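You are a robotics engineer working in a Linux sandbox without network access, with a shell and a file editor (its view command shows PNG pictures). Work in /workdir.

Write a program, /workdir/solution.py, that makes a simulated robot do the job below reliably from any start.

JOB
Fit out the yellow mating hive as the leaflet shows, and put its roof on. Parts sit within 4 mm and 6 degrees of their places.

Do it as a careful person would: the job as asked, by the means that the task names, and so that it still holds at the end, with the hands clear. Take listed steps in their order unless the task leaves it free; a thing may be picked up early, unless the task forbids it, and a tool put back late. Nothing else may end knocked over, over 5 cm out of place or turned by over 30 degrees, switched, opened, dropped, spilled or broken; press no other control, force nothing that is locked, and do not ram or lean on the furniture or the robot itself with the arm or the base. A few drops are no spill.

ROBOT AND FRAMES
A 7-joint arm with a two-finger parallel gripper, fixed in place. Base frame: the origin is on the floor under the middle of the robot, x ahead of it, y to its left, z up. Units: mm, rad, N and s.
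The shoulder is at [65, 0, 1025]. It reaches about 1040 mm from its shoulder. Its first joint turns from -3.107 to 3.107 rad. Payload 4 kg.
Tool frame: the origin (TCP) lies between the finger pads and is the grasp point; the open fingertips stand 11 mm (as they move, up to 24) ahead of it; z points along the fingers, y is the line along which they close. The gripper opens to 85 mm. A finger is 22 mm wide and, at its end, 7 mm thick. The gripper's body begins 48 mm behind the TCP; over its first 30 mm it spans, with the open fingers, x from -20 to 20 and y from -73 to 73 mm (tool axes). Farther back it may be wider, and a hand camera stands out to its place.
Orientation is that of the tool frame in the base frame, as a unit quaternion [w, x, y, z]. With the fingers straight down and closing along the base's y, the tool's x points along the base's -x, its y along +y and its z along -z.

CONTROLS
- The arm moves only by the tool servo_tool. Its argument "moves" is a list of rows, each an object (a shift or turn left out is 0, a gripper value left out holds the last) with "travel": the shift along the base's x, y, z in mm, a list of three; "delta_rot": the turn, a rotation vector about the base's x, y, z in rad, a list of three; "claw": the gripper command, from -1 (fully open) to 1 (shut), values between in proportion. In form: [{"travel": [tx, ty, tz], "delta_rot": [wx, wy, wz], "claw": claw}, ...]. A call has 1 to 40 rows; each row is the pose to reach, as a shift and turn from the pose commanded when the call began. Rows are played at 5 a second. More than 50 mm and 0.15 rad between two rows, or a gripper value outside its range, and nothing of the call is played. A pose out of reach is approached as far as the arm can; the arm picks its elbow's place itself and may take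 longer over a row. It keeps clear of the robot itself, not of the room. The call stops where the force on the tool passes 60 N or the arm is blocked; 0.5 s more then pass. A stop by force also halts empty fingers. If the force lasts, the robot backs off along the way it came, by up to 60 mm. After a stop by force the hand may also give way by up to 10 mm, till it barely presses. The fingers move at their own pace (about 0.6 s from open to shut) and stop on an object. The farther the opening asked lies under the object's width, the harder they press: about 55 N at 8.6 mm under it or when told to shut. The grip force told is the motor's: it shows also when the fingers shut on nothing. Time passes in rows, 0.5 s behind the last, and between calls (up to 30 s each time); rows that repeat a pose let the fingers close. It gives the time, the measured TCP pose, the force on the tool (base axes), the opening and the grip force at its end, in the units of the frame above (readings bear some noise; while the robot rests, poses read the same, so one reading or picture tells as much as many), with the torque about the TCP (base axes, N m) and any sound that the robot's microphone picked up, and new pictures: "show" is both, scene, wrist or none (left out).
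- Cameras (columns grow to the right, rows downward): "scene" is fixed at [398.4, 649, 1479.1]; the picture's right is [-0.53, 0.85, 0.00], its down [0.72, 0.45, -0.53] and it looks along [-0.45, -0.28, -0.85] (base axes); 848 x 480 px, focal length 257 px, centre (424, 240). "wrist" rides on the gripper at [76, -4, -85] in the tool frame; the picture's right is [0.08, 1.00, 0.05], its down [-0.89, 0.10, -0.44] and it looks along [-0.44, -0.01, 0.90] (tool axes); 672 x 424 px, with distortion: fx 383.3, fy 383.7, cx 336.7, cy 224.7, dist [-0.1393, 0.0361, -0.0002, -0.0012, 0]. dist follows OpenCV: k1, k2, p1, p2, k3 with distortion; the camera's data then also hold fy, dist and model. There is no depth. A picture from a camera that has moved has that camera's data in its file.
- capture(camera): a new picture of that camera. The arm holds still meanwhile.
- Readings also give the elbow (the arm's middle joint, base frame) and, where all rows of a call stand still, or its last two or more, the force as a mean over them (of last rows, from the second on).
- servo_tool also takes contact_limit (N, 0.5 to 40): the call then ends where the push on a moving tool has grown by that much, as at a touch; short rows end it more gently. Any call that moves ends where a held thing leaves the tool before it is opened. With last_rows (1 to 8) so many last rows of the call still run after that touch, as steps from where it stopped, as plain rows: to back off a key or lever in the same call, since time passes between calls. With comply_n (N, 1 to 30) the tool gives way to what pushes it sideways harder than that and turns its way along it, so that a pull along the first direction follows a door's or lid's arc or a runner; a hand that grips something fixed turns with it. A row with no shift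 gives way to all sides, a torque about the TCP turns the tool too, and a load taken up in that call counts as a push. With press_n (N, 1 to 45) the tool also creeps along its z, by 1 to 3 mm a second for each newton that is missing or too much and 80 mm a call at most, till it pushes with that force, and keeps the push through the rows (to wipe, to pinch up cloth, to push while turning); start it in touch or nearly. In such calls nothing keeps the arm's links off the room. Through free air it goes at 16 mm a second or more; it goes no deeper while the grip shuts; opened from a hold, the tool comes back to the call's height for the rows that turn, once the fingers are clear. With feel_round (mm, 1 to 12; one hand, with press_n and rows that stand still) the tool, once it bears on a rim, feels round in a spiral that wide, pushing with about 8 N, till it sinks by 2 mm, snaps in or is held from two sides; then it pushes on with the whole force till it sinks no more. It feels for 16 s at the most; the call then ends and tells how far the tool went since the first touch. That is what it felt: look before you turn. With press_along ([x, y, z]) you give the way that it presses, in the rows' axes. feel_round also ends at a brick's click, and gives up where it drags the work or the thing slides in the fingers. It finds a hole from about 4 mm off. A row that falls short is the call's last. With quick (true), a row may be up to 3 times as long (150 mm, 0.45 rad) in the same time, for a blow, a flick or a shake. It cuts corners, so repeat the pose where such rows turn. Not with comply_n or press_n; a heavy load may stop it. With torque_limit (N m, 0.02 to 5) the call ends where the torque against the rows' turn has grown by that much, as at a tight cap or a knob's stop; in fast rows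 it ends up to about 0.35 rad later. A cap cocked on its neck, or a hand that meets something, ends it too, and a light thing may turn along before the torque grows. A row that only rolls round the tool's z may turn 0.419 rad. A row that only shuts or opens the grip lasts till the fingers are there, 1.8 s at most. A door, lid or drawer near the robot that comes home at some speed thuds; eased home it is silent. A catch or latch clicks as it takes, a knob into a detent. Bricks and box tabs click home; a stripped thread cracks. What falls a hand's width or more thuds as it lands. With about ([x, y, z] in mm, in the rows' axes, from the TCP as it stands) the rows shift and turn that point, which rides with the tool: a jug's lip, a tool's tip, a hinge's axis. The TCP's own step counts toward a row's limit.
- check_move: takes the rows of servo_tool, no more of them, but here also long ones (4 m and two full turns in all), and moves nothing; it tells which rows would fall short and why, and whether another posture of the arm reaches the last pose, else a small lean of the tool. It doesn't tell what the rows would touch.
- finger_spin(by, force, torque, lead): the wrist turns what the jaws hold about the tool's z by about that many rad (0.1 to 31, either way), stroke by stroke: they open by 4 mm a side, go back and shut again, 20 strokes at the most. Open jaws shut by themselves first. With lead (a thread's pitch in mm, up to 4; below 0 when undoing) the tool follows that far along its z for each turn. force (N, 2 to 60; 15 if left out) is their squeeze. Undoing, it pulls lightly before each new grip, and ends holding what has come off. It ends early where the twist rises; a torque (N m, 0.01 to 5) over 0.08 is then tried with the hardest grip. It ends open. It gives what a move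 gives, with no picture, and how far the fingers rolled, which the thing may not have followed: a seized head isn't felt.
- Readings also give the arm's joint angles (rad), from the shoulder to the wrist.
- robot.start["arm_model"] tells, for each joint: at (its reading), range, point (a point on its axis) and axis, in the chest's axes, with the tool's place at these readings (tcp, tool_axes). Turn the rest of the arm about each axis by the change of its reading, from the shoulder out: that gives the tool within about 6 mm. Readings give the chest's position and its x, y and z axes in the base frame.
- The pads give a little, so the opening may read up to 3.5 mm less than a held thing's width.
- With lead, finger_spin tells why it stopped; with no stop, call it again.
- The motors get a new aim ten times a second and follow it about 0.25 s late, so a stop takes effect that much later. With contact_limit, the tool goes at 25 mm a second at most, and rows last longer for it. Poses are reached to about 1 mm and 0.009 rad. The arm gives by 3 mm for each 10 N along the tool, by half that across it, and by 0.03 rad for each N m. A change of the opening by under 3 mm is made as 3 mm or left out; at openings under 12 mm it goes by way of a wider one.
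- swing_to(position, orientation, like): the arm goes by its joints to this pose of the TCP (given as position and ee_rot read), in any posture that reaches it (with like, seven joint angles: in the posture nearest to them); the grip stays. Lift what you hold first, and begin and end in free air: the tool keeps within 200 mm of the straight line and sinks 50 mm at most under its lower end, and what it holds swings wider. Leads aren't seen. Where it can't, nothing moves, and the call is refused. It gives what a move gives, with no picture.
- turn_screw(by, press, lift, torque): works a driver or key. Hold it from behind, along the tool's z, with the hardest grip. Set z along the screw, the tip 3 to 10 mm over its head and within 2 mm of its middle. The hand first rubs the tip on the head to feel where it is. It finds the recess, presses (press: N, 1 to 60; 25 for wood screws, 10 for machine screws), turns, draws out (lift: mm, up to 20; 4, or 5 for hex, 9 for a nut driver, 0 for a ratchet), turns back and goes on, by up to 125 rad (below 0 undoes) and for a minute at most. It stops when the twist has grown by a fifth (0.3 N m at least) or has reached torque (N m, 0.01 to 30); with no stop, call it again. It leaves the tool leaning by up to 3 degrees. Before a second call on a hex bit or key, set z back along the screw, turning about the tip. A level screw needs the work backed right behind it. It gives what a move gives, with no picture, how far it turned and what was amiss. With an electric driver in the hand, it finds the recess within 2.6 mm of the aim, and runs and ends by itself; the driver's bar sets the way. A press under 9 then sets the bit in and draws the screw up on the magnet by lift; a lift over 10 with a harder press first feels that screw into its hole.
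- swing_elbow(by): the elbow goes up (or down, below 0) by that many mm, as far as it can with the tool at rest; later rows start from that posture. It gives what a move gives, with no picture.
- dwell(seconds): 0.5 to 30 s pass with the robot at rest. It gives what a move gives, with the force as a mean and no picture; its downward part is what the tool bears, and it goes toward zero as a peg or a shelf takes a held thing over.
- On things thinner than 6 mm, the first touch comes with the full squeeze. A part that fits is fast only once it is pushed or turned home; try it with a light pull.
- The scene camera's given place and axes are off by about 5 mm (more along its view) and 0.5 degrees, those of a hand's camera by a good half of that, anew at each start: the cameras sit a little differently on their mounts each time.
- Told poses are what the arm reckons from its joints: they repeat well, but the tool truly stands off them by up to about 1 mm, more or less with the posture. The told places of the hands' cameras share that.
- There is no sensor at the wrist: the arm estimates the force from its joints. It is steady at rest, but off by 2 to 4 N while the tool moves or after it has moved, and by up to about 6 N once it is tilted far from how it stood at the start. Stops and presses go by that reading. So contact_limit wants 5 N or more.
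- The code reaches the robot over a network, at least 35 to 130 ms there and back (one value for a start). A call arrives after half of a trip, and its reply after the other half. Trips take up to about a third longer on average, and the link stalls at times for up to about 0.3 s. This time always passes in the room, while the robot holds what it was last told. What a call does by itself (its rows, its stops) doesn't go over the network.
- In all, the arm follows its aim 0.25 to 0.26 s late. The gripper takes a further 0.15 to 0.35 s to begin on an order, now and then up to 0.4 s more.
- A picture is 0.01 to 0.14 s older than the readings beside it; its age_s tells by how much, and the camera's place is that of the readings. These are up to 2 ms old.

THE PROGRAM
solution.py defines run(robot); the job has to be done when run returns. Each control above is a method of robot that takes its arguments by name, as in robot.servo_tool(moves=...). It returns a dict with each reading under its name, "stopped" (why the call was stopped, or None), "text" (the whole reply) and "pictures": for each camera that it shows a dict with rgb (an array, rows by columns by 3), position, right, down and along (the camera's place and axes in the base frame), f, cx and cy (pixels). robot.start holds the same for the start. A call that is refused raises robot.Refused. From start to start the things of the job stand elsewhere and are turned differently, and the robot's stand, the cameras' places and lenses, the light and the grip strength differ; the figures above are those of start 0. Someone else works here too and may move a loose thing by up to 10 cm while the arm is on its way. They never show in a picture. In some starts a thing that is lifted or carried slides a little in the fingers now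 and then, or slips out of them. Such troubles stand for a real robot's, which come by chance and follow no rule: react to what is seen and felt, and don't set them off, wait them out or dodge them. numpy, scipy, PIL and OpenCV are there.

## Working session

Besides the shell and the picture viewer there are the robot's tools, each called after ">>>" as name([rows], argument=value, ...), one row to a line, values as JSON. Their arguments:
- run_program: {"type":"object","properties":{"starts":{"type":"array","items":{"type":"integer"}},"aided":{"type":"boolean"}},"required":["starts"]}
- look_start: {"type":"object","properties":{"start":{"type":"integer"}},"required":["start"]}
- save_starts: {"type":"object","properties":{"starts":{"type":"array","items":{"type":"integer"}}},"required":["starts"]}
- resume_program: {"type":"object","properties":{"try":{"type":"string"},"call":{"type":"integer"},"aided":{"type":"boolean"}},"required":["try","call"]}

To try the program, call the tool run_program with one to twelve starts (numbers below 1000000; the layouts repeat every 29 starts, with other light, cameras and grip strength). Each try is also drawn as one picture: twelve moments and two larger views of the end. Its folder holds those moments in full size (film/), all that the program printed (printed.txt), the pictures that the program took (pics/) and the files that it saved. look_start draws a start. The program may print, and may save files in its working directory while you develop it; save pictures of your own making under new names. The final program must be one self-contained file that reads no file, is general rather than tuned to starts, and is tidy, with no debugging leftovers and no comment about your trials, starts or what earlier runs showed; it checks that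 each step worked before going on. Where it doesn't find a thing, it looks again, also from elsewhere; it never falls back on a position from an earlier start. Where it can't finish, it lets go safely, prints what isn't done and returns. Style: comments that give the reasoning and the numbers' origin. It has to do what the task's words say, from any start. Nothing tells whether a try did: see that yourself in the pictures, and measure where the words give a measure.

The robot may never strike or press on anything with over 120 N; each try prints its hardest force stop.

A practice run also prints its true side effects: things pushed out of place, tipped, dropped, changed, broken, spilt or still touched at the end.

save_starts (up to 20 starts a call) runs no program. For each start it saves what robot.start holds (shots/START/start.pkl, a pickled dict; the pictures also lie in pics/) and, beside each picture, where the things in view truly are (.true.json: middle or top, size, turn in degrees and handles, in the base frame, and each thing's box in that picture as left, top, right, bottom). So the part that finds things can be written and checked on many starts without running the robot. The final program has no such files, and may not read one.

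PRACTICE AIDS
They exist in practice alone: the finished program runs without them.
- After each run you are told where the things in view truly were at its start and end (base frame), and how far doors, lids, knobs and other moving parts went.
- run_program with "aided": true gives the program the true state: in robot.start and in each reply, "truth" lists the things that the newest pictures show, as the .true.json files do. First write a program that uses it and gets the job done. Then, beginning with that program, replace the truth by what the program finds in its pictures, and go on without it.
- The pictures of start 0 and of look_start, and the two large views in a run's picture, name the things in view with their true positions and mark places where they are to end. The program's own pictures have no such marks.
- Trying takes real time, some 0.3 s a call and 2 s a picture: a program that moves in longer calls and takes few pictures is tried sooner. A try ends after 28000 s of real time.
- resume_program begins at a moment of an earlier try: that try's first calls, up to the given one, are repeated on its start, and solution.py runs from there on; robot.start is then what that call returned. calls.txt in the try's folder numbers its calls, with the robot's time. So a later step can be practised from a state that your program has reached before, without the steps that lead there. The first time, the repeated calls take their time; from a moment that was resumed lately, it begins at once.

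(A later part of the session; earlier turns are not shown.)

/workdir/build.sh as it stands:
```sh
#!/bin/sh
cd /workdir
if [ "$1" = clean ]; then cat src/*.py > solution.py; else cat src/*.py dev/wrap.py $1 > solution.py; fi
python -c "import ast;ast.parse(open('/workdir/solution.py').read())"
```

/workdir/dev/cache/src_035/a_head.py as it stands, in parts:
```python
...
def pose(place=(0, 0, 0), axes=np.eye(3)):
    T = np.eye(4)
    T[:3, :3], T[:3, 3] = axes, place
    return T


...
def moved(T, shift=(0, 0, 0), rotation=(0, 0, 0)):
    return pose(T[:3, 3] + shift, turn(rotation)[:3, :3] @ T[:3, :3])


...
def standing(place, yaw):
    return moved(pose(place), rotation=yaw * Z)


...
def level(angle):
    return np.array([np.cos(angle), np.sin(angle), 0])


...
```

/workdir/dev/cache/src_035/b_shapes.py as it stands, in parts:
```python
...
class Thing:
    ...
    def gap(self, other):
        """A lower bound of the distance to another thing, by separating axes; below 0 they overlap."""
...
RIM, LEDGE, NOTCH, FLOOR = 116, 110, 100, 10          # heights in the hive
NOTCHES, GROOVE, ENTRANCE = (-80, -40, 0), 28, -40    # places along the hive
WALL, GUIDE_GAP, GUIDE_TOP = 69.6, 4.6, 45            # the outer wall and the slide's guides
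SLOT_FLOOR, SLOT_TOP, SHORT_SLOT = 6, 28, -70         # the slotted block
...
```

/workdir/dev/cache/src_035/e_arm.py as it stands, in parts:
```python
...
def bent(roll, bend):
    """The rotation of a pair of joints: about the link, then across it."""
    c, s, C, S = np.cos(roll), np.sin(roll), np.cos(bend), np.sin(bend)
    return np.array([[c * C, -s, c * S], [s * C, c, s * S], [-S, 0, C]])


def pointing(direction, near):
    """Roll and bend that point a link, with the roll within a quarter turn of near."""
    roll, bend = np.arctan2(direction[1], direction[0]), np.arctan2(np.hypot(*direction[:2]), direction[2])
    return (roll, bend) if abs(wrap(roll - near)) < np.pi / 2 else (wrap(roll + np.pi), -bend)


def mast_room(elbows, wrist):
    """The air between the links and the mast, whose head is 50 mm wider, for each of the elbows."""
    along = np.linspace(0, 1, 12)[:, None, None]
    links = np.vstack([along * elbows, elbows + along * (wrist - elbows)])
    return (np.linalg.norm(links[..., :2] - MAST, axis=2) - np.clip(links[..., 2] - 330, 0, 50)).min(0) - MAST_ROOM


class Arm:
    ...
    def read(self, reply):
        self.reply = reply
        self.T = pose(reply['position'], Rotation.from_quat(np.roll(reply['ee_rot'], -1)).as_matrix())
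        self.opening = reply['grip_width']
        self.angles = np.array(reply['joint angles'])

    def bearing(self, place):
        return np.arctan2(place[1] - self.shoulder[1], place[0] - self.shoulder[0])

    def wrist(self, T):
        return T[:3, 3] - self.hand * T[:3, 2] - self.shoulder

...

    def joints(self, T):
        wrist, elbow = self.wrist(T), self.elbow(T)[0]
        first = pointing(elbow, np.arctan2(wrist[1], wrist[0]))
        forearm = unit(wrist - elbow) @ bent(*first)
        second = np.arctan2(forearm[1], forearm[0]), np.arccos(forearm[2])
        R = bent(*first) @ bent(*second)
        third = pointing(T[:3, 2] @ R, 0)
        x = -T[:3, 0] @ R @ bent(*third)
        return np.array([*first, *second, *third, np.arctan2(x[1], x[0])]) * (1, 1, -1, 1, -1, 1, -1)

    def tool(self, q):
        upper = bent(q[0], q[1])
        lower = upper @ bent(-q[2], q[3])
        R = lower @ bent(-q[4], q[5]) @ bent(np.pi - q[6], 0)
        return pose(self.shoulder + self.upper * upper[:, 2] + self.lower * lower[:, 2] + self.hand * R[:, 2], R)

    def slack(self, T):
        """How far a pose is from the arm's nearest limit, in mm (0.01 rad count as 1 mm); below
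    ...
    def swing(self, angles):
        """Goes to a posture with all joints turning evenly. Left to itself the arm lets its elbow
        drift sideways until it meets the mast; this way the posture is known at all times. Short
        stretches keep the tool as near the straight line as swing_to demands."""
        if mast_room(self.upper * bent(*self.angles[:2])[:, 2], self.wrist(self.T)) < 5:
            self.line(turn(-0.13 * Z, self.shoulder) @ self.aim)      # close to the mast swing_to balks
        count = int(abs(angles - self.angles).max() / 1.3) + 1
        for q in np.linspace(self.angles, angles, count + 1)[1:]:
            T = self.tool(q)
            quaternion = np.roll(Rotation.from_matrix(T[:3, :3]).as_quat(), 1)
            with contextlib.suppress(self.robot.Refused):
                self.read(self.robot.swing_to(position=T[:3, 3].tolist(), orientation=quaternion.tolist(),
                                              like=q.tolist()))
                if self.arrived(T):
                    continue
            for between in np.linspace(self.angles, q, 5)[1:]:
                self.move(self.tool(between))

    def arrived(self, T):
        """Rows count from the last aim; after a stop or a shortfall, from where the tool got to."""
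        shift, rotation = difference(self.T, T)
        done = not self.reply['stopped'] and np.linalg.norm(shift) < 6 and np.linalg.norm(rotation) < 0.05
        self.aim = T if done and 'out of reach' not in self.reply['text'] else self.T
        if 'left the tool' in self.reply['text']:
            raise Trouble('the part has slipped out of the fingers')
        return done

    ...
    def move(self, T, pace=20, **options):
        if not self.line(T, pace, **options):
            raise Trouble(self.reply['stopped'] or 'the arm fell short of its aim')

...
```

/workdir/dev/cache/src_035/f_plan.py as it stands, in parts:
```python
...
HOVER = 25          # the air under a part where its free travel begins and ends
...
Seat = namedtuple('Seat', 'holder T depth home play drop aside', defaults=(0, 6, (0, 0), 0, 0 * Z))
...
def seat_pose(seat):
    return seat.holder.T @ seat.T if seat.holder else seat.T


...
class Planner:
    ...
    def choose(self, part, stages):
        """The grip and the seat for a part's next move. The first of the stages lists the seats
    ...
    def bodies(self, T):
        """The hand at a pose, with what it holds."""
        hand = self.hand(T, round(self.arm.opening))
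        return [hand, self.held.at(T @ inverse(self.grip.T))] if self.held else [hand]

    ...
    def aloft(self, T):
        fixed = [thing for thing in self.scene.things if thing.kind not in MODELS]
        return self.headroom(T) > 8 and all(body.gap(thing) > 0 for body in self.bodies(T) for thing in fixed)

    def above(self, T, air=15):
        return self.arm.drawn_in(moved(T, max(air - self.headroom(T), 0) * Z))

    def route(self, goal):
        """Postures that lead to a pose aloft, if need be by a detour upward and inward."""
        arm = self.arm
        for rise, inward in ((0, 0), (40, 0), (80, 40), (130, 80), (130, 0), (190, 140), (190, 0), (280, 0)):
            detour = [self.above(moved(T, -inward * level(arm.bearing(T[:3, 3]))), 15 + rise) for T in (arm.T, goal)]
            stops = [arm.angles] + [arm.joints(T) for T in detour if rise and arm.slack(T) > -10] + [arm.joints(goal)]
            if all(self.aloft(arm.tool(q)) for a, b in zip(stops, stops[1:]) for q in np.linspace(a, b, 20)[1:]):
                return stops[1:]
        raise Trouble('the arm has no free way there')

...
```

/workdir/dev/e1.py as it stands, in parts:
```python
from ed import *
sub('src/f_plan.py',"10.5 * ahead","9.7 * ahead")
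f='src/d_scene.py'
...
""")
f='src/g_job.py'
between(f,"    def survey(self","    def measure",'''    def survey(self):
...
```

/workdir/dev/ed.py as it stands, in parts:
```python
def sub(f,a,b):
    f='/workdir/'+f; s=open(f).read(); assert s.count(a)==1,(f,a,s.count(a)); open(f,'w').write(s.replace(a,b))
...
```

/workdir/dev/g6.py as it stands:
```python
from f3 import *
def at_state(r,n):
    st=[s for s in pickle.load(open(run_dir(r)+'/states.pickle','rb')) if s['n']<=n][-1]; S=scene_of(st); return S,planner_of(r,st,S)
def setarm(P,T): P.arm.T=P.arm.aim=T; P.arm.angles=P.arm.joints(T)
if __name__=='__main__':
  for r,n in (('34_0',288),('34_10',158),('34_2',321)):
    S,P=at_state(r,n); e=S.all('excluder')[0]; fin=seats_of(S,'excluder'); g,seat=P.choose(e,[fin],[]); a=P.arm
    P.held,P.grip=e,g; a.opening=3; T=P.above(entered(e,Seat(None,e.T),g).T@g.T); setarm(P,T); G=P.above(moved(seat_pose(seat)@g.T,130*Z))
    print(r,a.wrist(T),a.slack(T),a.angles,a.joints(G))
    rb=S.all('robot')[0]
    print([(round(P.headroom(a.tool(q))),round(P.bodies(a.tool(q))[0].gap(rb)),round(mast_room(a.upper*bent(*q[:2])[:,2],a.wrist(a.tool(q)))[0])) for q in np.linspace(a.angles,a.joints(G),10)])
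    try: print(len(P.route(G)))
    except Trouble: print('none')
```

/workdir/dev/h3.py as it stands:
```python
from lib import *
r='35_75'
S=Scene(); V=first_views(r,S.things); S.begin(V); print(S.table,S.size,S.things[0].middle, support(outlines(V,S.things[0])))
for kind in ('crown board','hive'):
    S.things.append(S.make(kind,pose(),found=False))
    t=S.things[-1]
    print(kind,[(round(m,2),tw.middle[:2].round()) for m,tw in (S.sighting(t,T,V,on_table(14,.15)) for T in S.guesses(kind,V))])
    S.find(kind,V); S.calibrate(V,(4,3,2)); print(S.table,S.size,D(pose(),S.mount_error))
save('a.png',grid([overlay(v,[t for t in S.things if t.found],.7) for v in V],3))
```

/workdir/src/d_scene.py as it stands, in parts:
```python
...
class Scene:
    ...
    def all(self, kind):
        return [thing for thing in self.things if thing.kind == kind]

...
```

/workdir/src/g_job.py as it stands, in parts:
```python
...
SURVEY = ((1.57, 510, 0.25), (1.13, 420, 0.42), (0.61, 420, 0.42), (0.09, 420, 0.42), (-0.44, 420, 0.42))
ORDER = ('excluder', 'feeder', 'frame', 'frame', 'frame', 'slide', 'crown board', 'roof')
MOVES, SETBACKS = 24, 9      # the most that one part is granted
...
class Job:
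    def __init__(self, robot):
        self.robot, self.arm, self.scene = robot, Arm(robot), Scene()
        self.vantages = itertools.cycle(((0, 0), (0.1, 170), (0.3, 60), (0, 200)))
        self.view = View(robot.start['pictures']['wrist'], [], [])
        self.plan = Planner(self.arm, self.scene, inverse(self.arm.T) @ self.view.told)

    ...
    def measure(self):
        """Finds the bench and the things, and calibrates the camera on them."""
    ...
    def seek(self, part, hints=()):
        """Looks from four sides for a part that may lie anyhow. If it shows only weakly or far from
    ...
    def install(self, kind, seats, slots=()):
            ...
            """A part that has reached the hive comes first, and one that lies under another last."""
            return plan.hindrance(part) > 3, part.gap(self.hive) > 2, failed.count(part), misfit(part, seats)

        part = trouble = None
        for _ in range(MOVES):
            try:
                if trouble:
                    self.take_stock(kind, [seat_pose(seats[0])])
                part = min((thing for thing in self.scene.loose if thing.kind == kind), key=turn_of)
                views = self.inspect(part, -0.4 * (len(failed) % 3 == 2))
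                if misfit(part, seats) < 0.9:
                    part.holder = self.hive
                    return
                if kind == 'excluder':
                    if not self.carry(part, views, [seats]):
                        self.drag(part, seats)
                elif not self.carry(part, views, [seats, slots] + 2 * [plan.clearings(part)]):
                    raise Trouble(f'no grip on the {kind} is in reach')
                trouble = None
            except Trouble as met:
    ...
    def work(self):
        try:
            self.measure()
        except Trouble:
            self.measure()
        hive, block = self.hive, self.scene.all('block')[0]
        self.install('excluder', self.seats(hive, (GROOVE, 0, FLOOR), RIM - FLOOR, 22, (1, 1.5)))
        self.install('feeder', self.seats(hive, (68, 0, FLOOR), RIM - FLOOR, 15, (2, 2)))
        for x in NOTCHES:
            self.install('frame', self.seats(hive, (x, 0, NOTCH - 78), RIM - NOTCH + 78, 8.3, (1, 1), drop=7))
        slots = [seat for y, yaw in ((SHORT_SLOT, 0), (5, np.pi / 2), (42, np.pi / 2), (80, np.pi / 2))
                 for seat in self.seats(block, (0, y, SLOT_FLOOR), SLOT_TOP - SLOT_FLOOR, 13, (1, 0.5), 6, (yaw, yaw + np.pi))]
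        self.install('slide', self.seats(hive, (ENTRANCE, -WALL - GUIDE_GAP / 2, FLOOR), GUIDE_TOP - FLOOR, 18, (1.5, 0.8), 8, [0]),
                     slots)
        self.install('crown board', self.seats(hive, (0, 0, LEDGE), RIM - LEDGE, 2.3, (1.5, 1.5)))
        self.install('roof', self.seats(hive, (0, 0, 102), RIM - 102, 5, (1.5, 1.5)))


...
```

```bash
cd /workdir/dev && export OMP_NUM_THREADS=1 && cat > h5.py <<'E'
from g6 import *
S,P=at_state('35_75',197); a=P.arm; t=S.all('slide')[0]; h=S.all('hive')[0]; b=S.all('block')[0]; k=S.size
def seats(holder, place, depth, home, play, drop=0, yaws=(0, np.pi)): return [Seat(holder, standing(k*np.array(place), yaw), k*depth, k*home, play, drop) for yaw in yaws]
slots = [seat for y, yaw in ((SHORT_SLOT, 0), (5, np.pi / 2), (42, np.pi / 2), (80, np.pi / 2)) for seat in seats(b, (0, y, SLOT_FLOOR), SLOT_TOP - SLOT_FLOOR, 13, (1, 0.5), 6, (yaw, yaw + np.pi))]
fin=seats(h, (ENTRANCE, -WALL - GUIDE_GAP / 2, FLOOR), GUIDE_TOP - FLOOR, 18, (1.5, 0.8), 8, [0])
g,seat=P.choose(t,[fin,slots]); P.held,P.grip=t,g; a.opening=41
T=P.above(t.T@g.T); setarm(P,T); G=P.above(moved(seat_pose(seat)@g.T,(seat.depth+HOVER)*Z)); print(T[:3,3],G[:3,3])
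R=[a.angles]+P.route(G)
for x,y in zip(R,R[1:]):
    print(x,y)
    print([(round(mast_room(a.upper*bent(*q[:2])[:,2],a.wrist(a.tool(q)))[0]),round(P.bodies(a.tool(q))[0].gap(S.all('robot')[0]))) for q in np.linspace(x,y,11)])
    print([a.tool(q)[:3,3].round().tolist() for q in np.linspace(x,y,6)])
E
python h5.py; cd ..; grep -c . runs/035_start75/calls.txt; for d in runs/035_start*; do awk '/^   #/{n=substr($1,2)+0; k=$3; if(k=="play"&&pk=="play"){c++}else{c=0}; pk=k} END{}' $d/log.txt; done; grep -il "refus" runs/035_start*/calls.txt
```

```text
[-175.55  550.45  904.81] [-66.89 648.74 956.18]
[ 1.59  0.6  -0.17  2.02  1.16 -0.47 -0.57] [ 1.44  0.54 -0.38  1.99  1.37 -0.34 -0.79]
[(25, 106), (26, 107), (26, 107), (27, 107), (27, 107), (28, 107), (28, 107), (29, 107), (30, 107), (30, 107), (31, 106)]
[[-176.0, 550.0, 905.0], [-176.0, 550.0, 912.0], [-177.0, 549.0, 920.0], [-177.0, 549.0, 928.0], [-176.0, 550.0, 936.0], [-176.0, 550.0, 945.0]]
[ 1.44  0.54 -0.38  1.99  1.37 -0.34 -0.79] [ 1.57  0.86 -0.9   1.04  1.07  1.45  1.65]
[(31, 106), (40, 133), (48, 158), (45, 181), (43, 199), (41, 215), (39, 229), (37, 242), (35, 248), (32, 253), (30, 266)]
[[-176.0, 550.0, 945.0], [-156.0, 629.0, 950.0], [-132.0, 681.0, 966.0], [-106.0, 702.0, 980.0], [-83.0, 690.0, 989.0], [-67.0, 649.0, 996.0]]
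[ 1.57  0.86 -0.9   1.04  1.07  1.45  1.65] [ 1.6   0.86 -0.78  1.12  1.02  1.33  1.61]
[(30, 266), (30, 266), (29, 266), (29, 266), (28, 266), (28, 266), (27, 266), (27, 266), (27, 266), (26, 266), (26, 266)]
[[-67.0, 649.0, 996.0], [-67.0, 649.0, 988.0], [-68.0, 649.0, 980.0], [-68.0, 649.0, 972.0], [-67.0, 649.0, 964.0], [-67.0, 649.0, 956.0]]
375
```

```bash
cd /workdir && cat dev/restore.py; cd dev; cat > b1.py <<'E'
def body(job):
    a=job.arm; q0=a.angles.copy(); q1=np.array([1.57,0.86,-0.9,1.04,1.07,1.45,1.65]); print(q0)
    for share in (0.5,0.125,0.25,0.375,0.5,1):
        q=q0+(q1-q0)*share; T=a.tool(q)
        try:
            a.read(job.robot.swing_to(position=T[:3,3].tolist(),orientation=np.roll(Rotation.from_matrix(T[:3,:3]).as_quat(),1).tolist(),like=q.tolist())); print(share,q.round(2).tolist(),a.angles.round(2).tolist())
        except job.robot.Refused as e: print(share,'REF',e)
E
python mkres.py 35_75 203 b1.py
```

```text
import base64, zlib
def _run(robot):
    st = pickle.loads(zlib.decompress(base64.b64decode(_BLOB))); _n[0] = _N0
    r = robot.dwell(seconds=0.5); r = dict(r, **st['start']); r['pictures'] = robot.capture(camera='wrist')['pictures']; robot.start = r
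    job = Job(robot); S = job.scene; job.plan.mount = st['mount']
    S.table, S.size, S.mount_error, S.places = st['table'], st['size'], st['mount_error'], st['places']; lo, hi, T = st['bench']; S.bench = Thing('bench', Shape([list(zip(lo[0], hi[0]))]), T)
    for kind, T, held, found in st['things']:
        t = S.make(kind, T) if kind in MODELS else Thing('leaflet', Shape([(span(245), (0.72 * z - 10, 215), (z, z + 29)) for z in range(0, 290, 29)]), T) if kind == 'leaflet' else None
        if t: t.found, t.holder = found, held or None; S.things.append(t)
    for t in S.things:
        if t.holder: t.holder = job.hive
    S.things.append(Thing('robot', ROBOT, pose(job.arm.shoulder)))
    body(job)
def tr(kind): return [{k: o[k] for k in ('centre', 'yaw', 'tilt')} for o in _truth[0] or [] if o['name'] == NAMES[kind]]
state at 197
```

>>> resume_program(try="035_start75", call=203, aided=true)

```text
start 75: the program ran to its end; ended at 514 s after 8 calls; force stops 0; side effects: nuc slide is still touched; picture: runs/036_start75/film.png
truly, at the start (base frame, mm): hive body middle [280.0, 417.0, 801.0], turned 81.0 degrees; wax frame middle [58.0, 604.0, 808.0], turned 152.0 degrees; wax frame middle [103.0, 580.0, 808.0], turned 152.0 degrees; wax frame middle [148.0, 556.0, 808.0], turned 152.0 degrees; queen excluder middle [5.0, 731.0, 797.0], turned -40.0 degrees; entrance slide middle [-201.0, 574.0, 750.0], turned 48.0 degrees; fondant feeder middle [620.0, 141.0, 789.0], turned 61.0 degrees; crown board middle [455.0, 204.0, 756.0], turned -40.0 degrees; hive roof middle [566.0, 336.0, 771.0], turned 148.0 degrees; frame stand middle [103.0, 580.0, 795.0], turned -28.0 degrees; slotted block middle [-20.0, 702.0, 760.0], turned -40.0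 degrees
truly, at the end (base frame, mm): hive body middle [280.0, 415.0, 801.0], turned 81.0 degrees; wax frame middle [267.0, 418.0, 808.0], turned -99.0 degrees; wax frame middle [261.0, 381.0, 808.0], turned -99.0 degrees; wax frame middle [255.0, 343.0, 808.0], turned -99.0 degrees; queen excluder middle [270.0, 442.0, 801.0], turned 81.0 degrees; entrance slide middle [-59.0, 660.0, 955.0], turned 140.0 degrees; fondant feeder middle [276.0, 480.0, 799.0], turned -99.0 degrees; crown board middle [455.0, 204.0, 756.0], turned -40.0 degrees; hive roof middle [566.0, 336.0, 771.0], turned 148.0 degrees; slotted block middle [-21.0, 703.0, 760.0], turned -41.0 degrees; frame stand middle [103.0, 580.0, 795.0], turned -28.0 degrees
[ 1.4  0.6 -0.4  2.   1.4 -0.3 -0.8]
0.5 REF it found no way there; nothing moved
0.125 [1.42, 0.59, -0.49, 1.85, 1.4, -0.1, -0.52] [1.4, 0.62, -0.52, 1.83, 1.37, -0.07, -0.48]
0.25 [1.44, 0.63, -0.54, 1.73, 1.35, 0.12, -0.21] [1.45, 0.64, -0.52, 1.72, 1.31, 0.1, -0.17]
0.375 [1.47, 0.67, -0.6, 1.62, 1.3, 0.34, 0.1] [1.48, 0.68, -0.58, 1.6, 1.31, 0.33, 0.09]
0.5 [1.49, 0.71, -0.66, 1.5, 1.26, 0.56, 0.41] [1.5, 0.72, -0.64, 1.48, 1.25, 0.56, 0.42]
1 [1.57, 0.86, -0.9, 1.04, 1.07, 1.45, 1.65] [1.59, 0.87, -0.86, 1.02, 1.05, 1.44, 1.66]
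```

```bash
cd /workdir/dev && export OMP_NUM_THREADS=1 && python - <<'E'
from ed import *
between('src/e_arm.py','''        for q in np.linspace(self.angles, angles, count + 1)[1:]:''','''    def arrived(self, T):''','''        for q in np.linspace(self.angles, angles, count + 1)[1:]:
            if not self.swung(q):
                for between in np.linspace(self.angles, q, 5)[1:]:
                    if not self.swung(between):
                        self.move(self.tool(between))

    def swung(self, q):
        """Tells whether one call of swing_to has reached a posture."""
        T = self.tool(q)
        quaternion = np.roll(Rotation.from_matrix(T[:3, :3]).as_quat(), 1)
        try:
            self.read(self.robot.swing_to(position=T[:3, 3].tolist(), orientation=quaternion.tolist(), like=q.tolist()))
        except self.robot.Refused:
            return False
        return self.arrived(T)

''')
sub('src/e_arm.py','''    def joints(self, T):
''','''    def joints(self, T, near=np.zeros(7)):
        """The joint angles for a pose. Of the wrist's two postures, that nearer to near is taken."""
''')
sub('src/e_arm.py','third = pointing(T[:3, 2] @ R, 0)','third = pointing(T[:3, 2] @ R, -near[4])')
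between('src/f_plan.py','''        arm = self.arm
        for rise, inward in''','''            if all(self.aloft(arm.tool(q))''','''        arm = self.arm
        ends = (arm.T, arm.angles), (goal, arm.joints(goal))
        for rise, inward in ((0, 0), (40, 0), (80, 40), (130, 80), (130, 0), (190, 140), (190, 0), (280, 0)):
            detour = [(self.above(moved(T, -inward * level(arm.bearing(T[:3, 3]))), 15 + rise), q) for T, q in ends]
            stops = [arm.angles, *(arm.joints(T, q) for T, q in detour if rise and arm.slack(T) > -10), ends[1][1]]
''')
sub('src/g_job.py','''        try:
            self.measure()
        except Trouble:
            self.measure()
''','''        for tries_left in range(len(VANTAGES))[::-1]:
            try:
                self.measure()
                break
            except Trouble as met:
                if not tries_left:
                    raise
                print(f'Looking again, as {met}.')
''')
sub('src/g_job.py','''itertools.cycle(((0, 0), (0.1, 170), (0.3, 60), (0, 200)))''','''itertools.cycle(VANTAGES)''')
sub('src/g_job.py','''ORDER = (''','''VANTAGES = (0, 0), (0.1, 170), (0.3, 60), (0, 200)      # changes of bearing and distance from survey to survey
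ORDER = (''')
sub('src/g_job.py','''                part = min((thing for thing in self.scene.loose if thing.kind == kind), key=turn_of)
''','''                part = min((thing for thing in self.scene.loose if thing.kind == kind), key=turn_of)
                if trouble and failed.count(part) % 4 == 3:      # its pose may be wrong although it fits
                    self.seek(part)
''')
E
python h4.py | sed -n 5,6p | cut -c1-300; python h3.py | cut -c1-200
```

```text
40 [60, 49] [array([ 1.56,  0.83, -0.14,  1.85, -1.54, -1.38,  0.48]), array([ 0.59,  0.84, -0.  ,  0.97, -0.49,  1.5 , -0.55])]
   15 [194, 183]
747.3006640733367 0.9263492062332741 [566.59 334.92 771.85] 0.7771417705707614
crown board [(np.float64(-0.15), array([-3., 14.])), (np.float64(0.37), array([456., 203.])), (np.float64(-0.33), array([-53., 363.])), (np.float64(-0.28), array([388., 182.])), (np.float64(-0.16), ar
747.4683311337923 0.9275140479512785 [-0.3 -1.1 0.4 | -0.0 0.0 -0.1]
hive [(np.float64(-0.18), array([12., -9.])), (np.float64(0.3), array([281., 417.])), (np.float64(0.15), array([253., 421.])), (np.float64(-0.23), array([462., 205.])), (np.float64(-0.25), array([453.
747.8131161706044 0.9279809173656093 [-0.1 -0.1 -0.1 | 0.1 0.0 -0.0]
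```

```bash
cd /workdir/dev && export OMP_NUM_THREADS=1 && python h4.py | sed -n 4p | cut -c300-700; cd .. && ./build.sh
```

```text
15]; [array([ 1.6 ,  0.7 , -0.15,  1.96, -1.6 , -1.4 ,  0.49]), array([ 0.58,  0.72,  0.  ,  1.14, -0.49,  1.45, -0.51]), array([ 0.59,  0.84, -0.  ,  0.97, -0.49,  1.5 , -0.55])]
```

>>> run_program(starts=[76,82,83,84,85,86,87,88,89,90,91,92], aided=true)

```text
start 76: the program ran to its end; ended at 746 s after 338 calls; force stops 0; side effects: none; picture: runs/037_start76/film.png
truly, at the start (base frame, mm): hive body middle [493.0, 405.0, 796.0], turned 152.0 degrees; wax frame middle [211.0, 497.0, 804.0], turned -43.0 degrees; wax frame middle [249.0, 462.0, 804.0], turned 137.0 degrees; wax frame middle [286.0, 426.0, 804.0], turned 137.0 degrees; queen excluder middle [174.0, 708.0, 793.0], turned -58.0 degrees; entrance slide middle [110.0, 717.0, 756.0], turned -46.0 degrees; fondant feeder middle [570.0, 46.0, 785.0], turned -108.0 degrees; crown board middle [420.0, 200.0, 751.0], turned 137.0 degrees; hive roof middle [699.0, 164.0, 767.0], turned -47.0 degrees; frame stand middle [249.0, 462.0, 791.0], turned -43.0 degrees
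truly, at the end (base frame, mm): hive body middle [493.0, 405.0, 796.0], turned 152.0 degrees; entrance slide middle [555.0, 443.0, 790.0], turned 152.0 degrees; hive roof middle [486.0, 394.0, 862.0], turned 153.0 degrees; frame stand middle [249.0, 462.0, 791.0], turned -43.0 degrees
The hive is fitted out and has its roof on.

start 82: the program ran to its end; ended at 980 s after 451 calls; force stops 0; side effects: none; picture: runs/037_start82/film.png
truly, at the start (base frame, mm): hive body middle [422.0, 496.0, 785.0], turned 149.0 degrees; wax frame middle [77.0, 581.0, 792.0], turned 150.0 degrees; wax frame middle [122.0, 555.0, 792.0], turned 150.0 degrees; wax frame middle [167.0, 529.0, 792.0], turned 150.0 degrees; queen excluder middle [11.0, 658.0, 781.0], turned -32.0 degrees; entrance slide middle [272.0, 418.0, 733.0], turned 92.0 degrees; fondant feeder middle [592.0, 134.0, 773.0], turned -144.0 degrees; crown board middle [440.0, 265.0, 739.0], turned -51.0 degrees; hive roof middle [669.0, 364.0, 755.0], turned -63.0 degrees; frame stand middle [122.0, 555.0, 779.0], turned -30.0 degrees; slotted block middle [-11.0, 625.0, 743.0], turned -32.0 degrees
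truly, at the end (base frame, mm): hive body middle [423.0, 496.0, 785.0], turned 149.0 degrees; hive roof middle [415.0, 484.0, 851.0], turned 149.0 degrees; mating hive leaflet middle [528.0, 744.0, 853.0], turned -39.0 degrees
Looking again, as stopped in row 3: the force on the tool changed by as much as was asked; the commanded pose now lies on the row's line, as far along as the tool got.
The hive is fitted out and has its roof on.

start 83: the program ran to its end; ended at 638 s after 290 calls; force stops 0; side effects: none; picture: runs/037_start83/film.png
truly, at the start (base frame, mm): hive body middle [433.0, 297.0, 787.0], turned -32.0 degrees; wax frame middle [190.0, 451.0, 795.0], turned 127.0 degrees; wax frame middle [221.0, 409.0, 795.0], turned 127.0 degrees; wax frame middle [253.0, 367.0, 795.0], turned 127.0 degrees; queen excluder middle [206.0, 674.0, 784.0], turned -26.0 degrees; entrance slide middle [316.0, 547.0, 735.0], turned -125.0 degrees; fondant feeder middle [737.0, -155.0, 776.0], turned -58.0 degrees; crown board middle [544.0, 46.0, 741.0], turned -45.0 degrees; hive roof middle [760.0, 68.0, 757.0], turned -45.0 degrees
truly, at the end (base frame, mm): hive body middle [433.0, 297.0, 787.0], turned -32.0 degrees; entrance slide middle [366.0, 264.0, 781.0], turned -32.0 degrees; hive roof middle [440.0, 309.0, 854.0], turned 148.0 degrees; frame stand middle [221.0, 409.0, 781.0], turned -53.0 degrees; mating hive leaflet middle [631.0, 480.0, 872.0], turned -43.0 degrees
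The hive is fitted out and has its roof on.

start 84: the program ran to its end; ended at 1098 s after 531 calls; force stops 0; side effects: none; picture: runs/037_start84/film.png
truly, at the start (base frame, mm): hive body middle [422.0, 356.0, 804.0], turned 45.0 degrees; wax frame middle [256.0, 560.0, 812.0], turned 131.0 degrees; wax frame middle [290.0, 521.0, 812.0], turned -48.0 degrees; wax frame middle [325.0, 481.0, 812.0], turned 131.0 degrees; queen excluder middle [326.0, 708.0, 801.0], turned -74.0 degrees; entrance slide middle [442.0, 673.0, 753.0], turned 174.0 degrees; fondant feeder middle [714.0, -80.0, 793.0], turned -10.0 degrees; crown board middle [545.0, 90.0, 758.0], turned 131.0 degrees; hive roof middle [704.0, 254.0, 774.0], turned -75.0 degrees; frame stand middle [290.0, 521.0, 799.0], turned -49.0 degrees
truly, at the end (base frame, mm): hive body middle [422.0, 356.0, 804.0], turned 45.0 degrees; hive roof middle [412.0, 366.0, 872.0], turned 45.0 degrees; frame stand middle [290.0, 521.0, 799.0], turned -49.0 degrees
Looking again, as the part has slipped out of the fingers.
Looking again, as the slide stops 22 mm above its place.
Looking again, as the part has slipped out of the fingers.
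The hive is fitted out and has its roof on.

start 85: the program ran to its end; ended at 703 s after 301 calls; force stops 0; side effects: none; picture: runs/037_start85/film.png
truly, at the start (base frame, mm): hive body middle [492.0, 331.0, 792.0], turned -51.0 degrees; wax frame middle [188.0, 423.0, 800.0], turned 109.0 degrees; wax frame middle [206.0, 372.0, 800.0], turned 109.0 degrees; wax frame middle [224.0, 320.0, 800.0], turned 109.0 degrees; queen excluder middle [255.0, 616.0, 789.0], turned -62.0 degrees; entrance slide middle [337.0, 463.0, 738.0], turned -118.0 degrees; fondant feeder middle [619.0, -127.0, 780.0], turned 173.0 degrees; crown board middle [484.0, 18.0, 744.0], turned -57.0 degrees; hive roof middle [667.0, 131.0, 761.0], turned -43.0 degrees; mating hive leaflet middle [670.0, 490.0, 867.0], turned -60.0 degrees; frame stand middle [206.0, 372.0, 786.0], turned -71.0 degrees
truly, at the end (base frame, mm): hive body middle [492.0, 331.0, 792.0], turned -51.0 degrees; entrance slide middle [417.0, 321.0, 786.0], turned -51.0 degrees; hive roof middle [505.0, 339.0, 862.0], turned -52.0 degrees; mating hive leaflet middle [674.0, 495.0, 867.0], turned -58.0 degrees; frame stand middle [206.0, 372.0, 786.0], turned -71.0 degrees; slotted block middle [217.0, 597.0, 748.0], turned -62.0 degrees
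The hive is fitted out and has its roof on.

start 86: the program ran to its end; ended at 638 s after 286 calls; force stops 0; side effects: none; picture: runs/037_start86/film.png
truly, at the start (base frame, mm): hive body middle [571.0, 349.0, 791.0], turned -62.0 degrees; wax frame middle [244.0, 386.0, 799.0], turned 127.0 degrees; wax frame middle [277.0, 343.0, 799.0], turned 127.0 degrees; wax frame middle [310.0, 300.0, 799.0], turned 127.0 degrees; queen excluder middle [199.0, 606.0, 787.0], turned -49.0 degrees; entrance slide middle [331.0, 614.0, 737.0], turned 159.0 degrees; fondant feeder middle [669.0, -222.0, 779.0], turned 152.0 degrees; crown board middle [507.0, 25.0, 743.0], turned -59.0 degrees; hive roof middle [750.0, 58.0, 760.0], turned 169.0 degrees; frame stand middle [277.0, 343.0, 785.0], turned -53.0 degrees; slotted block middle [167.0, 580.0, 748.0], turned -49.0 degrees
truly, at the end (base frame, mm): hive body middle [570.0, 350.0, 791.0], turned -62.0 degrees; entrance slide middle [494.0, 354.0, 785.0], turned -61.0 degrees; hive roof middle [583.0, 357.0, 860.0], turned 118.0 degrees; mating hive leaflet middle [773.0, 470.0, 871.0], turned -55.0 degrees; frame stand middle [277.0, 343.0, 785.0], turned -53.0 degrees
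The hive is fitted out and has its roof on.

start 87: the program ran to its end; ended at 854 s after 386 calls; force stops 0; side effects: none; picture: runs/037_start87/film.png
truly, at the start (base frame, mm): hive body middle [354.0, 497.0, 800.0], turned -60.0 degrees; wax frame middle [110.0, 611.0, 808.0], turned 155.0 degrees; wax frame middle [158.0, 589.0, 808.0], turned 155.0 degrees; wax frame middle [206.0, 567.0, 808.0], turned 155.0 degrees; queen excluder middle [137.0, 821.0, 796.0], turned -35.0 degrees; entrance slide middle [-55.0, 610.0, 747.0], turned 52.0 degrees; fondant feeder middle [688.0, 114.0, 788.0], turned -15.0 degrees; crown board middle [518.0, 184.0, 753.0], turned 140.0 degrees; hive roof middle [609.0, 362.0, 769.0], turned -38.0 degrees
truly, at the end (base frame, mm): hive roof middle [370.0, 504.0, 868.0], turned 120.0 degrees; frame stand middle [158.0, 589.0, 794.0], turned -25.0 degrees; mating hive leaflet middle [599.0, 673.0, 867.0], turned -52.0 degrees; slotted block middle [113.0, 787.0, 757.0], turned -35.0 degrees
Looking again, as the part has slipped out of the fingers.
Looking again, as the part has slipped out of the fingers.
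The hive is fitted out and has its roof on.

start 88: the program ran to its end; ended at 769 s after 336 calls; force stops 0; side effects: none; picture: runs/037_start88/film.png
truly, at the start (base frame, mm): hive body middle [510.0, 257.0, 796.0], turned 123.0 degrees; wax frame middle [291.0, 443.0, 804.0], turned 119.0 degrees; wax frame middle [318.0, 395.0, 804.0], turned 119.0 degrees; wax frame middle [345.0, 347.0, 804.0], turned 119.0 degrees; queen excluder middle [365.0, 574.0, 792.0], turned -88.0 degrees; entrance slide middle [182.0, 485.0, 741.0], turned -157.0 degrees; fondant feeder middle [835.0, -249.0, 784.0], turned 155.0 degrees; crown board middle [589.0, -74.0, 747.0], turned -59.0 degrees; hive roof middle [780.0, 34.0, 764.0], turned 20.0 degrees; frame stand middle [318.0, 395.0, 790.0], turned -61.0 degrees; slotted block middle [323.0, 573.0, 752.0], turned -88.0 degrees
truly, at the end (base frame, mm): hive body middle [510.0, 257.0, 796.0], turned 123.0 degrees; entrance slide middle [587.0, 259.0, 790.0], turned 123.0 degrees; hive roof middle [497.0, 249.0, 866.0], turned -57.0 degrees; frame stand middle [318.0, 395.0, 790.0], turned -61.0 degrees
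Looking again, as the part has slipped out of the fingers.
The hive is fitted out and has its roof on.

start 89: the program ran to its end; ended at 706 s after 306 calls; force stops 0; side effects: none; picture: runs/037_start89/film.png
truly, at the start (base frame, mm): hive body middle [300.0, 349.0, 798.0], turned 40.0 degrees; wax frame middle [135.0, 539.0, 805.0], turned 126.0 degrees; wax frame middle [166.0, 495.0, 805.0], turned 126.0 degrees; wax frame middle [198.0, 452.0, 805.0], turned 126.0 degrees; queen excluder middle [116.0, 743.0, 794.0], turned -57.0 degrees; entrance slide middle [-32.0, 576.0, 744.0], turned -131.0 degrees; fondant feeder middle [640.0, -11.0, 786.0], turned -145.0 degrees; crown board middle [495.0, 151.0, 750.0], turned -72.0 degrees; hive roof middle [680.0, 297.0, 767.0], turned 139.0 degrees
truly, at the end (base frame, mm): hive body middle [300.0, 349.0, 798.0], turned 40.0 degrees; hive roof middle [290.0, 361.0, 866.0], turned -140.0 degrees; frame stand middle [166.0, 495.0, 792.0], turned -54.0 degrees; mating hive leaflet middle [452.0, 625.0, 872.0], turned -33.0 degrees
The hive is fitted out and has its roof on.

start 90: the program ran to its end; ended at 1744 s after 666 calls; force stops 0; side effects: nuc slide on the floor; picture: runs/037_start90/film.png
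truly, at the start (base frame, mm): hive body middle [400.0, 400.0, 788.0], turned 38.0 degrees; wax frame middle [142.0, 567.0, 796.0], turned 128.0 degrees; wax frame middle [176.0, 524.0, 796.0], turned 128.0 degrees; wax frame middle [209.0, 482.0, 796.0], turned 128.0 degrees; queen excluder middle [90.0, 645.0, 785.0], turned -53.0 degrees; entrance slide middle [46.0, 720.0, 735.0], turned -43.0 degrees; fondant feeder middle [771.0, -6.0, 777.0], turned 42.0 degrees; crown board middle [502.0, 94.0, 741.0], turned 125.0 degrees; hive roof middle [741.0, 298.0, 758.0], turned 38.0 degrees; frame stand middle [176.0, 524.0, 782.0], turned -52.0 degrees; mating hive leaflet middle [535.0, 689.0, 864.0], turned -36.0 degrees
truly, at the end (base frame, mm): hive body middle [400.0, 400.0, 788.0], turned 38.0 degrees; wax frame middle [391.0, 410.0, 796.0], turned -141.0 degrees; wax frame middle [360.0, 388.0, 796.0], turned -141.0 degrees; wax frame middle [329.0, 363.0, 796.0], turned 38.0 degrees; queen excluder middle [412.0, 429.0, 789.0], turned 38.0 degrees; entrance slide middle [-744.0, 955.0, 1.0], turned 134.0 degrees; fondant feeder middle [442.0, 452.0, 786.0], turned -142.0 degrees; crown board middle [502.0, 94.0, 741.0], turned 125.0 degrees; hive roof middle [741.0, 298.0, 758.0], turned 38.0 degrees; frame stand middle [176.0, 524.0, 782.0], turned -52.0 degrees; mating hive leaflet middle [535.0, 689.0, 864.0], turned -36.0 degrees; slotted block middle [57.0, 621.0, 745.0], turned -53.0 degrees
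Looking again, as the part has slipped out of the fingers.
Looking again, as the part has slipped out of the fingers.
Looking again, as the slide was not found.
Looking again, as the slide was not found.
Looking again, as the slide was not found.
Looking again, as no grip on the slide is in reach.
Looking again, as no grip on the slide is in reach.
Looking again, as the slide was not found.
Looking again, as the slide was not found.
Looking again, as no grip on the slide is in reach.
Not done, as no grip on the slide is in reach. Still to be fitted: slide, crown board, roof.

start 91: the program ran to its end; ended at 753 s after 341 calls; force stops 0; side effects: none; picture: runs/037_start91/film.png
truly, at the start (base frame, mm): hive body middle [592.0, 181.0, 793.0], turned -11.0 degrees; wax frame middle [426.0, 473.0, 801.0], turned 91.0 degrees; wax frame middle [427.0, 421.0, 801.0], turned 91.0 degrees; wax frame middle [428.0, 370.0, 801.0], turned 91.0 degrees; queen excluder middle [497.0, 615.0, 790.0], turned -63.0 degrees; entrance slide middle [614.0, 462.0, 742.0], turned -12.0 degrees; fondant feeder middle [540.0, -251.0, 782.0], turned 9.0 degrees; crown board middle [525.0, -79.0, 748.0], turned -80.0 degrees; hive roof middle [750.0, -119.0, 764.0], turned -57.0 degrees
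truly, at the end (base frame, mm): hive body middle [592.0, 182.0, 793.0], turned -11.0 degrees; hive roof middle [595.0, 195.0, 860.0], turned -11.0 degrees; frame stand middle [427.0, 421.0, 788.0], turned -89.0 degrees; mating hive leaflet middle [843.0, 315.0, 871.0], turned -72.0 degrees; slotted block middle [465.0, 603.0, 752.0], turned -63.0 degrees
The hive is fitted out and has its roof on.

start 92: the program ran to its end; ended at 817 s after 356 calls; force stops 0; side effects: none; picture: runs/037_start92/film.png
truly, at the start (base frame, mm): hive body middle [438.0, 539.0, 795.0], turned 24.0 degrees; wax frame middle [100.0, 585.0, 803.0], turned 139.0 degrees; wax frame middle [141.0, 549.0, 803.0], turned 139.0 degrees; wax frame middle [182.0, 513.0, 803.0], turned 139.0 degrees; queen excluder middle [57.0, 722.0, 791.0], turned -48.0 degrees; entrance slide middle [274.0, 603.0, 741.0], turned -85.0 degrees; fondant feeder middle [724.0, 16.0, 783.0], turned 111.0 degrees; crown board middle [496.0, 202.0, 747.0], turned -41.0 degrees; hive roof middle [747.0, 246.0, 764.0], turned -41.0 degrees
truly, at the end (base frame, mm): hive body middle [438.0, 539.0, 795.0], turned 24.0 degrees; hive roof middle [431.0, 552.0, 864.0], turned 24.0 degrees; frame stand middle [141.0, 549.0, 789.0], turned -41.0 degrees; mating hive leaflet middle [635.0, 707.0, 878.0], turned -42.0 degrees; slotted block middle [27.0, 695.0, 751.0], turned -48.0 degrees
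Looking again, as the fingers stopped 10 mm short of the crown board.
The hive is fitted out and has its roof on.
```

```bash
cd /workdir && sh dev/lg.sh 037 | cut -c1-900; grep -n "TROUBLE" -B14 runs/037_start90/log.txt | cut -c1-200 | head -60
```

```text
== 76 |ex >h 1 |fe >h -0 |fr >h 4 |fr >h -1 |fr >h -1 |sl >N 0 >b 20 21 21 0 >h 0 |cr >h -1 |ro >h -1 END real 700 cpu 81 calls 338
== 82 |ex >h -0 |fe >h 0 |fr >h 4 |fr >h -0 |fr >h -0 |sl >N -0 >b 0 >h !!stopped in row 3: the force on the tool changed by a!! 24 24 24 24 24 24 24 24 24 24 24 24 24 24 !!the slide stops 24 mm above its place!! update(slide False 0.03 moved 0) hunt0(.10 o28 T74 e1 T75) >b 3 >h -2 |cr >h -1 |ro >h -1 END real 870 cpu 105 calls 449
== 83 |ex >h -1 |fe >h 0 |fr >h 6 |fr >h 0 |fr >h -1 |sl >b -0 >h -1 |cr >h -1 |ro >h -0 END real 640 cpu 75 calls 290
== 84 |ex >h 0 |fe >h 0 |fr >h !!SLIP!! hunt0(.06 o3 T2 e1 T0) |fr >h -1 |fr >h 0 |sl >N 1 >b 22 22 22 22 22 22 22 22 22 27 hold(-5,-0,-2|-0) 22 22 22 22 !!the slide stops 22 mm above its place!! 2 >b 1 >h hold(-2,-0,-2|2) hold(1,-0,-1|-2) 32 32 -1 |cr >h !!SLIP!! hunt1( o1 T0 e1 T0) >h 2 3 3 2 3 2 3 3 2 1 |ro >h -0 END real 1024 cpu 132 calls 531
== 85 |ex >h 1 |fe >h -0 |fr >h 5 |fr >h -0 |fr >h -1 |sl >b hold(1,-0,-3|0) 0 >h hold(0,-0,-8|3) -0 |cr >h hold(2,-0,-4|-0) hold(-1,1,3|-0) 3 hold(-0,-2,-3|0) 1 |ro >h hold(2,-0,-12|-1) -1 END real 675 cpu 74 calls 301
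== 86 |ex >h 0 |fe >h 0 |fr >h 5 |fr >h 0 |fr >h -0 |sl >b -0 >h -1 |cr >h -1 |ro >h -1 END real 650 cpu 73 calls 286
== 87 |ex >h hold(-3,-0,-4|-0) 0 |fe >h 0 |fr >h 4 |fr >h -1 |fr >h -0 |sl >N !!SLIP!! hunt0(.18 o52 T96 e1 T95) >b(76+30) -1 >h -1 |cr >h 0 |ro >h !!SLIP!! hunt1(.14 o1 T0 e0 T0) >h -0 END real 801 cpu 117 calls 386
== 88 |ex >h -0 |fe >h hold(1,1,-3|-0) 1 |fr >h 5 |fr >h -1 |fr >h -1 |sl >b -0 >h 5 |cr >h hold(0,0,-4|0) -0 |ro >h !!SLIP!! hunt0(.16 o5 T0 e0 T0) >h hold(0,0,-3|-0) hold(-0,-1,3|1) 2 END real 759 cpu 93 calls 336
== 89 |ex >h 1 |fe >h 0 |fr >h 5 |fr >h -0 |fr >h -0 |sl >b 1 >h -0 |cr >h -1 |ro >h -1 END real 693 cpu 78 calls 306
== 90 |ex >h 0 |fe >h !!SLIP!! hunt0(.17 o0 T0 e1 T0) >h 0 |fr >h 5 |fr >h -1 |fr >h hold(-2,0,-3|-0) -6 |sl >b !!SLIP!! <#235heard: thud, thud, thud> hunt1(.00 o0 T58 e754 T90) hunt2(.00 o0 T58 e754 T90) hunt3(.00 o0 T58 e754 T90) hunt4(.00 o0 T58 e754 T90) hunt5(.00 o0 T58 e777 T90) hunt6(.00 o0 T58 e754 T90) update(slide True 0.39 moved 620) !!fit46 slide r.inspect 0.17(62) 0.31(75) ERR 1010.0,-492.4,735.1/-1.5!! !!fit47 slide r.inspect 0.14(54) 0.07(72) ERR 1014.9,-493.1,734.3/-0.9!! !!the slide was not found!! update(slide False 0.06 moved 0) hunt7(.00 o0 T76 e1011 T90) hunt8(.00 o0 T76 e1080 T90) hunt9(.00 o0 T76 e856 T90) hunt10(.00 o0 T76 e994 T90) hunt11(.00 o0 T76 e1153 T90) hunt12(.00 o0 T76 e1128 T90) !!fit48 slide r.inspect 0.02(39) 0.02(44) ERR 862.1,-410.8,734.9/-1.4!! !!fit49 slide r.inspect 0.02(50) 0.01(44) ERR 862.2,-410.8,734.9/-1.4!! !!the slide was not found!! updat
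== 91 |ex >h 1 |fe >h 0 |fr >h 5 |fr >h 0 |fr >h -0 |sl >b 22 22 22 22 21 21 21 22 22 21 1 >h 0 |cr >h -0 |ro >h -0 END real 744 cpu 84 calls 341
== 92 |ex >h 5 |fe >h hold(4,-0,-11|-1) 0 |fr >h 4 |fr >h -0 |fr >h -0 |sl >N -0 >b 0 >h -0 |cr >h !!the fingers stopped 10 mm short of the crown board!! update(crown board True 0.80 moved 52) >h -0 |ro >h -1 END real 776 cpu 85 calls 356
76-   #59 t166 swun [ 751.   54.  914.] e [ 0.4  0.2 -0.5] [-3.6  3.4  1.9] F [0.7, 1.4, -0.1] w 85.3
77-  fit8 feeder r.inspect [57, 60] 0.69(224) 0.77(250) [0.3 -0.4 0.2 | -0.0 -0.0 0.2] ERR -0.6,0.4,0.3/0.0 tilt 0
78-  choose 114+114 [-1.7  0.  93.4] lean 7 w 12 True hive
79-TAKE feeder cpu 43
80-   #61 t168 grip [ 751.   54.  914.] e [ 0.4 -0.  -0.3] [-1.7  5.1 -0.4] F [0.5, 1.4, 0.0] w 35.6
81-   #62 t171 swun [765. -10. 888.] e [-0.3  0.3  0.1] [ 1.8 -3.5 -2.2] F [0.5, 1.0, -1.3] w 35.6
82-   #63 t173 play [765. -10. 870.] e [-0.3  0.3 -0.4] [-0.8 -2.4 -2.2] F [1.6, 0.8, 0.6] w 35.6
83-  fit9 feeder r.take [57, 60, 64] 0.69(224) 0.77(250) 0.79(263) [0.1 0.0 -0.0 | 0.0 -0.0 0.0] ERR -0.5,0.5,0.2/0.1 tilt 0
84-   #65 t174 play [766.  -9. 857.] e [-0.1  0.3  0.2] [-1.1 -2.1 -3. ] F [-0.2, 0.7, 0.5] w 35.6
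85-   #66 t177 play [769.  -7. 826.] e [ 0.2 -0.1  0. ] [-1.1 -2.1 -3. ] F [0.3, 1.3, 0.3] w 35.6
86-   #67 t179 grip [769.  -7. 826.] e [ 0.1 -0.2  0.1] [-1.1 -2.1 -3. ] F [-0.4, 1.3, 1.0] w 11.7
87-   #68 t180 play [769.  -6. 850.] e [-0.2  0.2 -0.3] [-1.1 -2.1 -3. ] F [0.7, 0.3, -4.5] w 11.7
88-PUT cpu 43
89-   #69 t182 play [769.  -6. 871.] e [  0.2   0.4 -85.4] [ 1.4 -3.2 -2.9] F [0.8, -0.3, -0.1] w 0.0 stopped in row 2: the held thing left the tool
90:TROUBLE the part has slipped out of the fingers
--
279-  fit44 block r.inspect [221, 223] 0.75(367) 0.78(363) [0.1 0.3 0.5 | 0.0 0.0 0.0] ERR -0.2,-0.7,1.0/0.3 tilt 0
280-TAKE slide cpu 85
281-   #224 t548 grip [  77.  583.  925.] e [ 0.6 -0.4  0.1] [ 1.4 -2.2 -2.3] F [-0.3, 0.3, -0.2] w 67.1
282-   #225 t552 swun [  14.  688.  884.] e [-0.4  0.2 -0. ] [-2.5  1.8 -3.1] F [0.6, 0.4, 0.2] w 67.1
283-   #226 t556 play [  14.  687.  806.] e [-0.4 -0.4 -0.1] [-2.5  1.8 -3.1] F [0.7, 0.8, -0.3] w 67.1
284-  fit45 slide r.take [213, 218, 227] 0.73(78) 0.66(69) 0.77(86) [-0.0 0.1 0.3 | 0.1 -0.0 -0.1] ERR 0.2,-0.1,1.0/0.0 tilt 76
285-   #228 t557 play [  18.  690.  793.] e [ 0.  -0.4 -0.2] [-3.   2.3 -2.3] F [0.4, 0.5, -0.6] w 67.1
286-   #229 t560 play [  26.  698.  764.] e [ 0.2 -0.4 -0.5] [-4.8  1.6 -2.6] F [1.1, -0.6, -0.2] w 67.1
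287-   #230 t562 grip [  26.  698.  764.] e [ 0.2 -0.3 -0.3] [-3.   2.3 -2.3] F [0.9, -0.5, -0.2] w 42.9
288-   #231 t564 play [  26.  698.  790.] e [-0.2 -0.3  0.4] [-3.   2.3 -2.3] F [1.1, 0.8, -0.8] w 42.9
289-PUT cpu 85
290-   #232 t568 play [  25.  698.  896.] e [-0.4 -0.4  0.6] [-1.2  3.1 -1.9] F [1.0, 0.1, -1.1] w 42.9
291-   #233 t569 swun [  26.  698.  935.] e [ 0.2 -0.1  0.2] [-1.6 -0.3 -2.9] F [0.6, 1.2, -1.5] w 42.9
292-   #234 t572 swun [-144.  726.  930.] e [160.7 -34.7 -98.2] [-228.5 -770.3  378.4] F [-1.1, 0.6, 0.1] w 31.2 heard: thud, thud stopped: the held thing left the tool
293:TROUBLE the part has slipped out of the fingers
--
355-   #312 t784 swun [ -89.  797. 1030.] e [ 0.   0.2  0.8] [-1.2  1.4  3.7] F [0.0, 0.4, -0.6] w 85.3
356-   #313 t786 swun [-89. 796. 996.] e [-0.1 -0.2 -0. ] [-1.5  1.9  1.7] F [0.3, 1.6, 0.1] w 85.3
357-  hunt6 slide 4 w 0.000 [-140.1  917.    23. ] off 0 tilt 58 ERR 603.9,-38.0,754.2/-5.1 tilt 90
358-   #315 t803 swun [   73.   697.  1087.] e [-0.4  0.8 -0.3] [-1.8 -1.5  2. ] F [1.4, -0.4, 0.9] w 85.3
359-   #316 t806 swun [  215.   515.  1134.] e [-0.6  0.   0. ] [ 0.1 -1.9  3.1] F [-0.3, 0.1, -0.2] w 85.3
360-   #318 t808 swun [  372.   346.  1130.] e [-0.2 -0.3 -0.5] [ 4.3  1.7 -0.6] F [0.1, 0.0, -0.8] w 85.3
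361-   #320 t811 swun [  502.   146.  1130.] e [-0.7 -0.  -0.2] [ 4.2 -2.4 -3.9] F [1.3, 1.2, -0.6] w 85.3
362-   #322 t813 swun [ 516.  -94. 1130.] e [-0.5 -0.5 -0. ] [-0.9 -3.2  6. ] F [2.6, 0.8, -1.0] w 85.3
363-   #324 t816 swun [ 407. -312. 1130.] e [ 0.1 -0.1 -0.5] [ 2.3 -3.   1.1] F [2.6, 1.1, -0.5] w 85.3
364-  update slide True 0.39 moved 620;
365-   #326 t824 swun [  535.   124.  1028.] e [-0.1  0.3 -0.9] [-2.8  1.1 -4.7] F [0.7, -0.2, 0.2] w 85.3
366-   #327 t828 swun [ 226.  467.  926.] e [ 0.3  0.5  0.5] [ 2.1 -0.4  0.5] F [1.4, 0.4, -0.2] w 85.3
367-   #329 t832 swun [ 275.  390.  890.] e [ 0.1  0.1  0.6] [-0.4  6.3 -2.5] F [0.2, 0.4, -0.4] w 85.3
368-  fit46 slide r.inspect [328, 330] 0.17(62) 0.31(75) [-1.1 0.1 0.3 | -0.0 -0.1 0.1] ERR 1010.0,-492.4,735.1/-1.5 tilt 90
369:TROUBLE the slide does not show where it was expected
370-   #331 t835 swun [ 207.  508.  897.] e [ 0.4 -0.   0.3] [-2.1  2.3 -0.4] F [0.3, -0.1, 0.2] w 85.3
371-   #332 t838 swun [ 171.  571.  952.] e [ 0.1 -0.3  0.3] [ 4.3  0.1  0.9] F [0.2, 0.9, -0.3] w 85.3
372-   #334 t842 swun [ 303.  465.  928.] e [ 0.6 -0.6  0.5] [ 0.3  0.4 -0.3] F [1.2, 0.3, 0.0] w 85.3
373-  fit47 slide r.inspect [333, 335] 0.14(54) 0.07(72) [2.7 0.1 -3.0 | -0.0 0.5 -0.1] ERR 1014.9,-493.1,734.3/-0.9 tilt 90
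374:TROUBLE the slide does not show where it was expected
375:TROUBLE the slide was not found
--
413-   #388 t1003 swun [  490.   374.  1020.] e [ 0.2  0.4 -0.3] [ 0.4  2.4  1.7] F [0.9, 2.0, -0.9] w 85.3
414-   #390 t1006 swun [  370.   466.  1013.] e [-0.1  0.1  0.7] [-0.2  0.7  2.4] F [1.8, 0.2, 0.1] w 85.3
415-   #392 t1009 swun [  295.   382.  1008.] e [ 0.5 -0.2  0.3] [ 1.8  4.4  0.2] F [1.8, 0.8, -2.0] w 85.3
416-  hunt11 slide 4 w 0.000 [ 409.4  369.3    3.8] off 0 tilt 76 ERR 1153.4,-585.7,734.9/-1.4 tilt 90
417-   #394 t1028 swun [  447.   524.  1018.] e [ 0.6 -0.2  0.3] [ 1.5 -0.2 -2.1] F [0.5, 0.2, -1.3] w 85.3
418-   #396 t1030 swun [ 364.  586.  996.] e [-0.1  0.5 -0.1] [ 0.9  2.1  2.3] F [1.2, 0.4, -1.2] w 85.3
```

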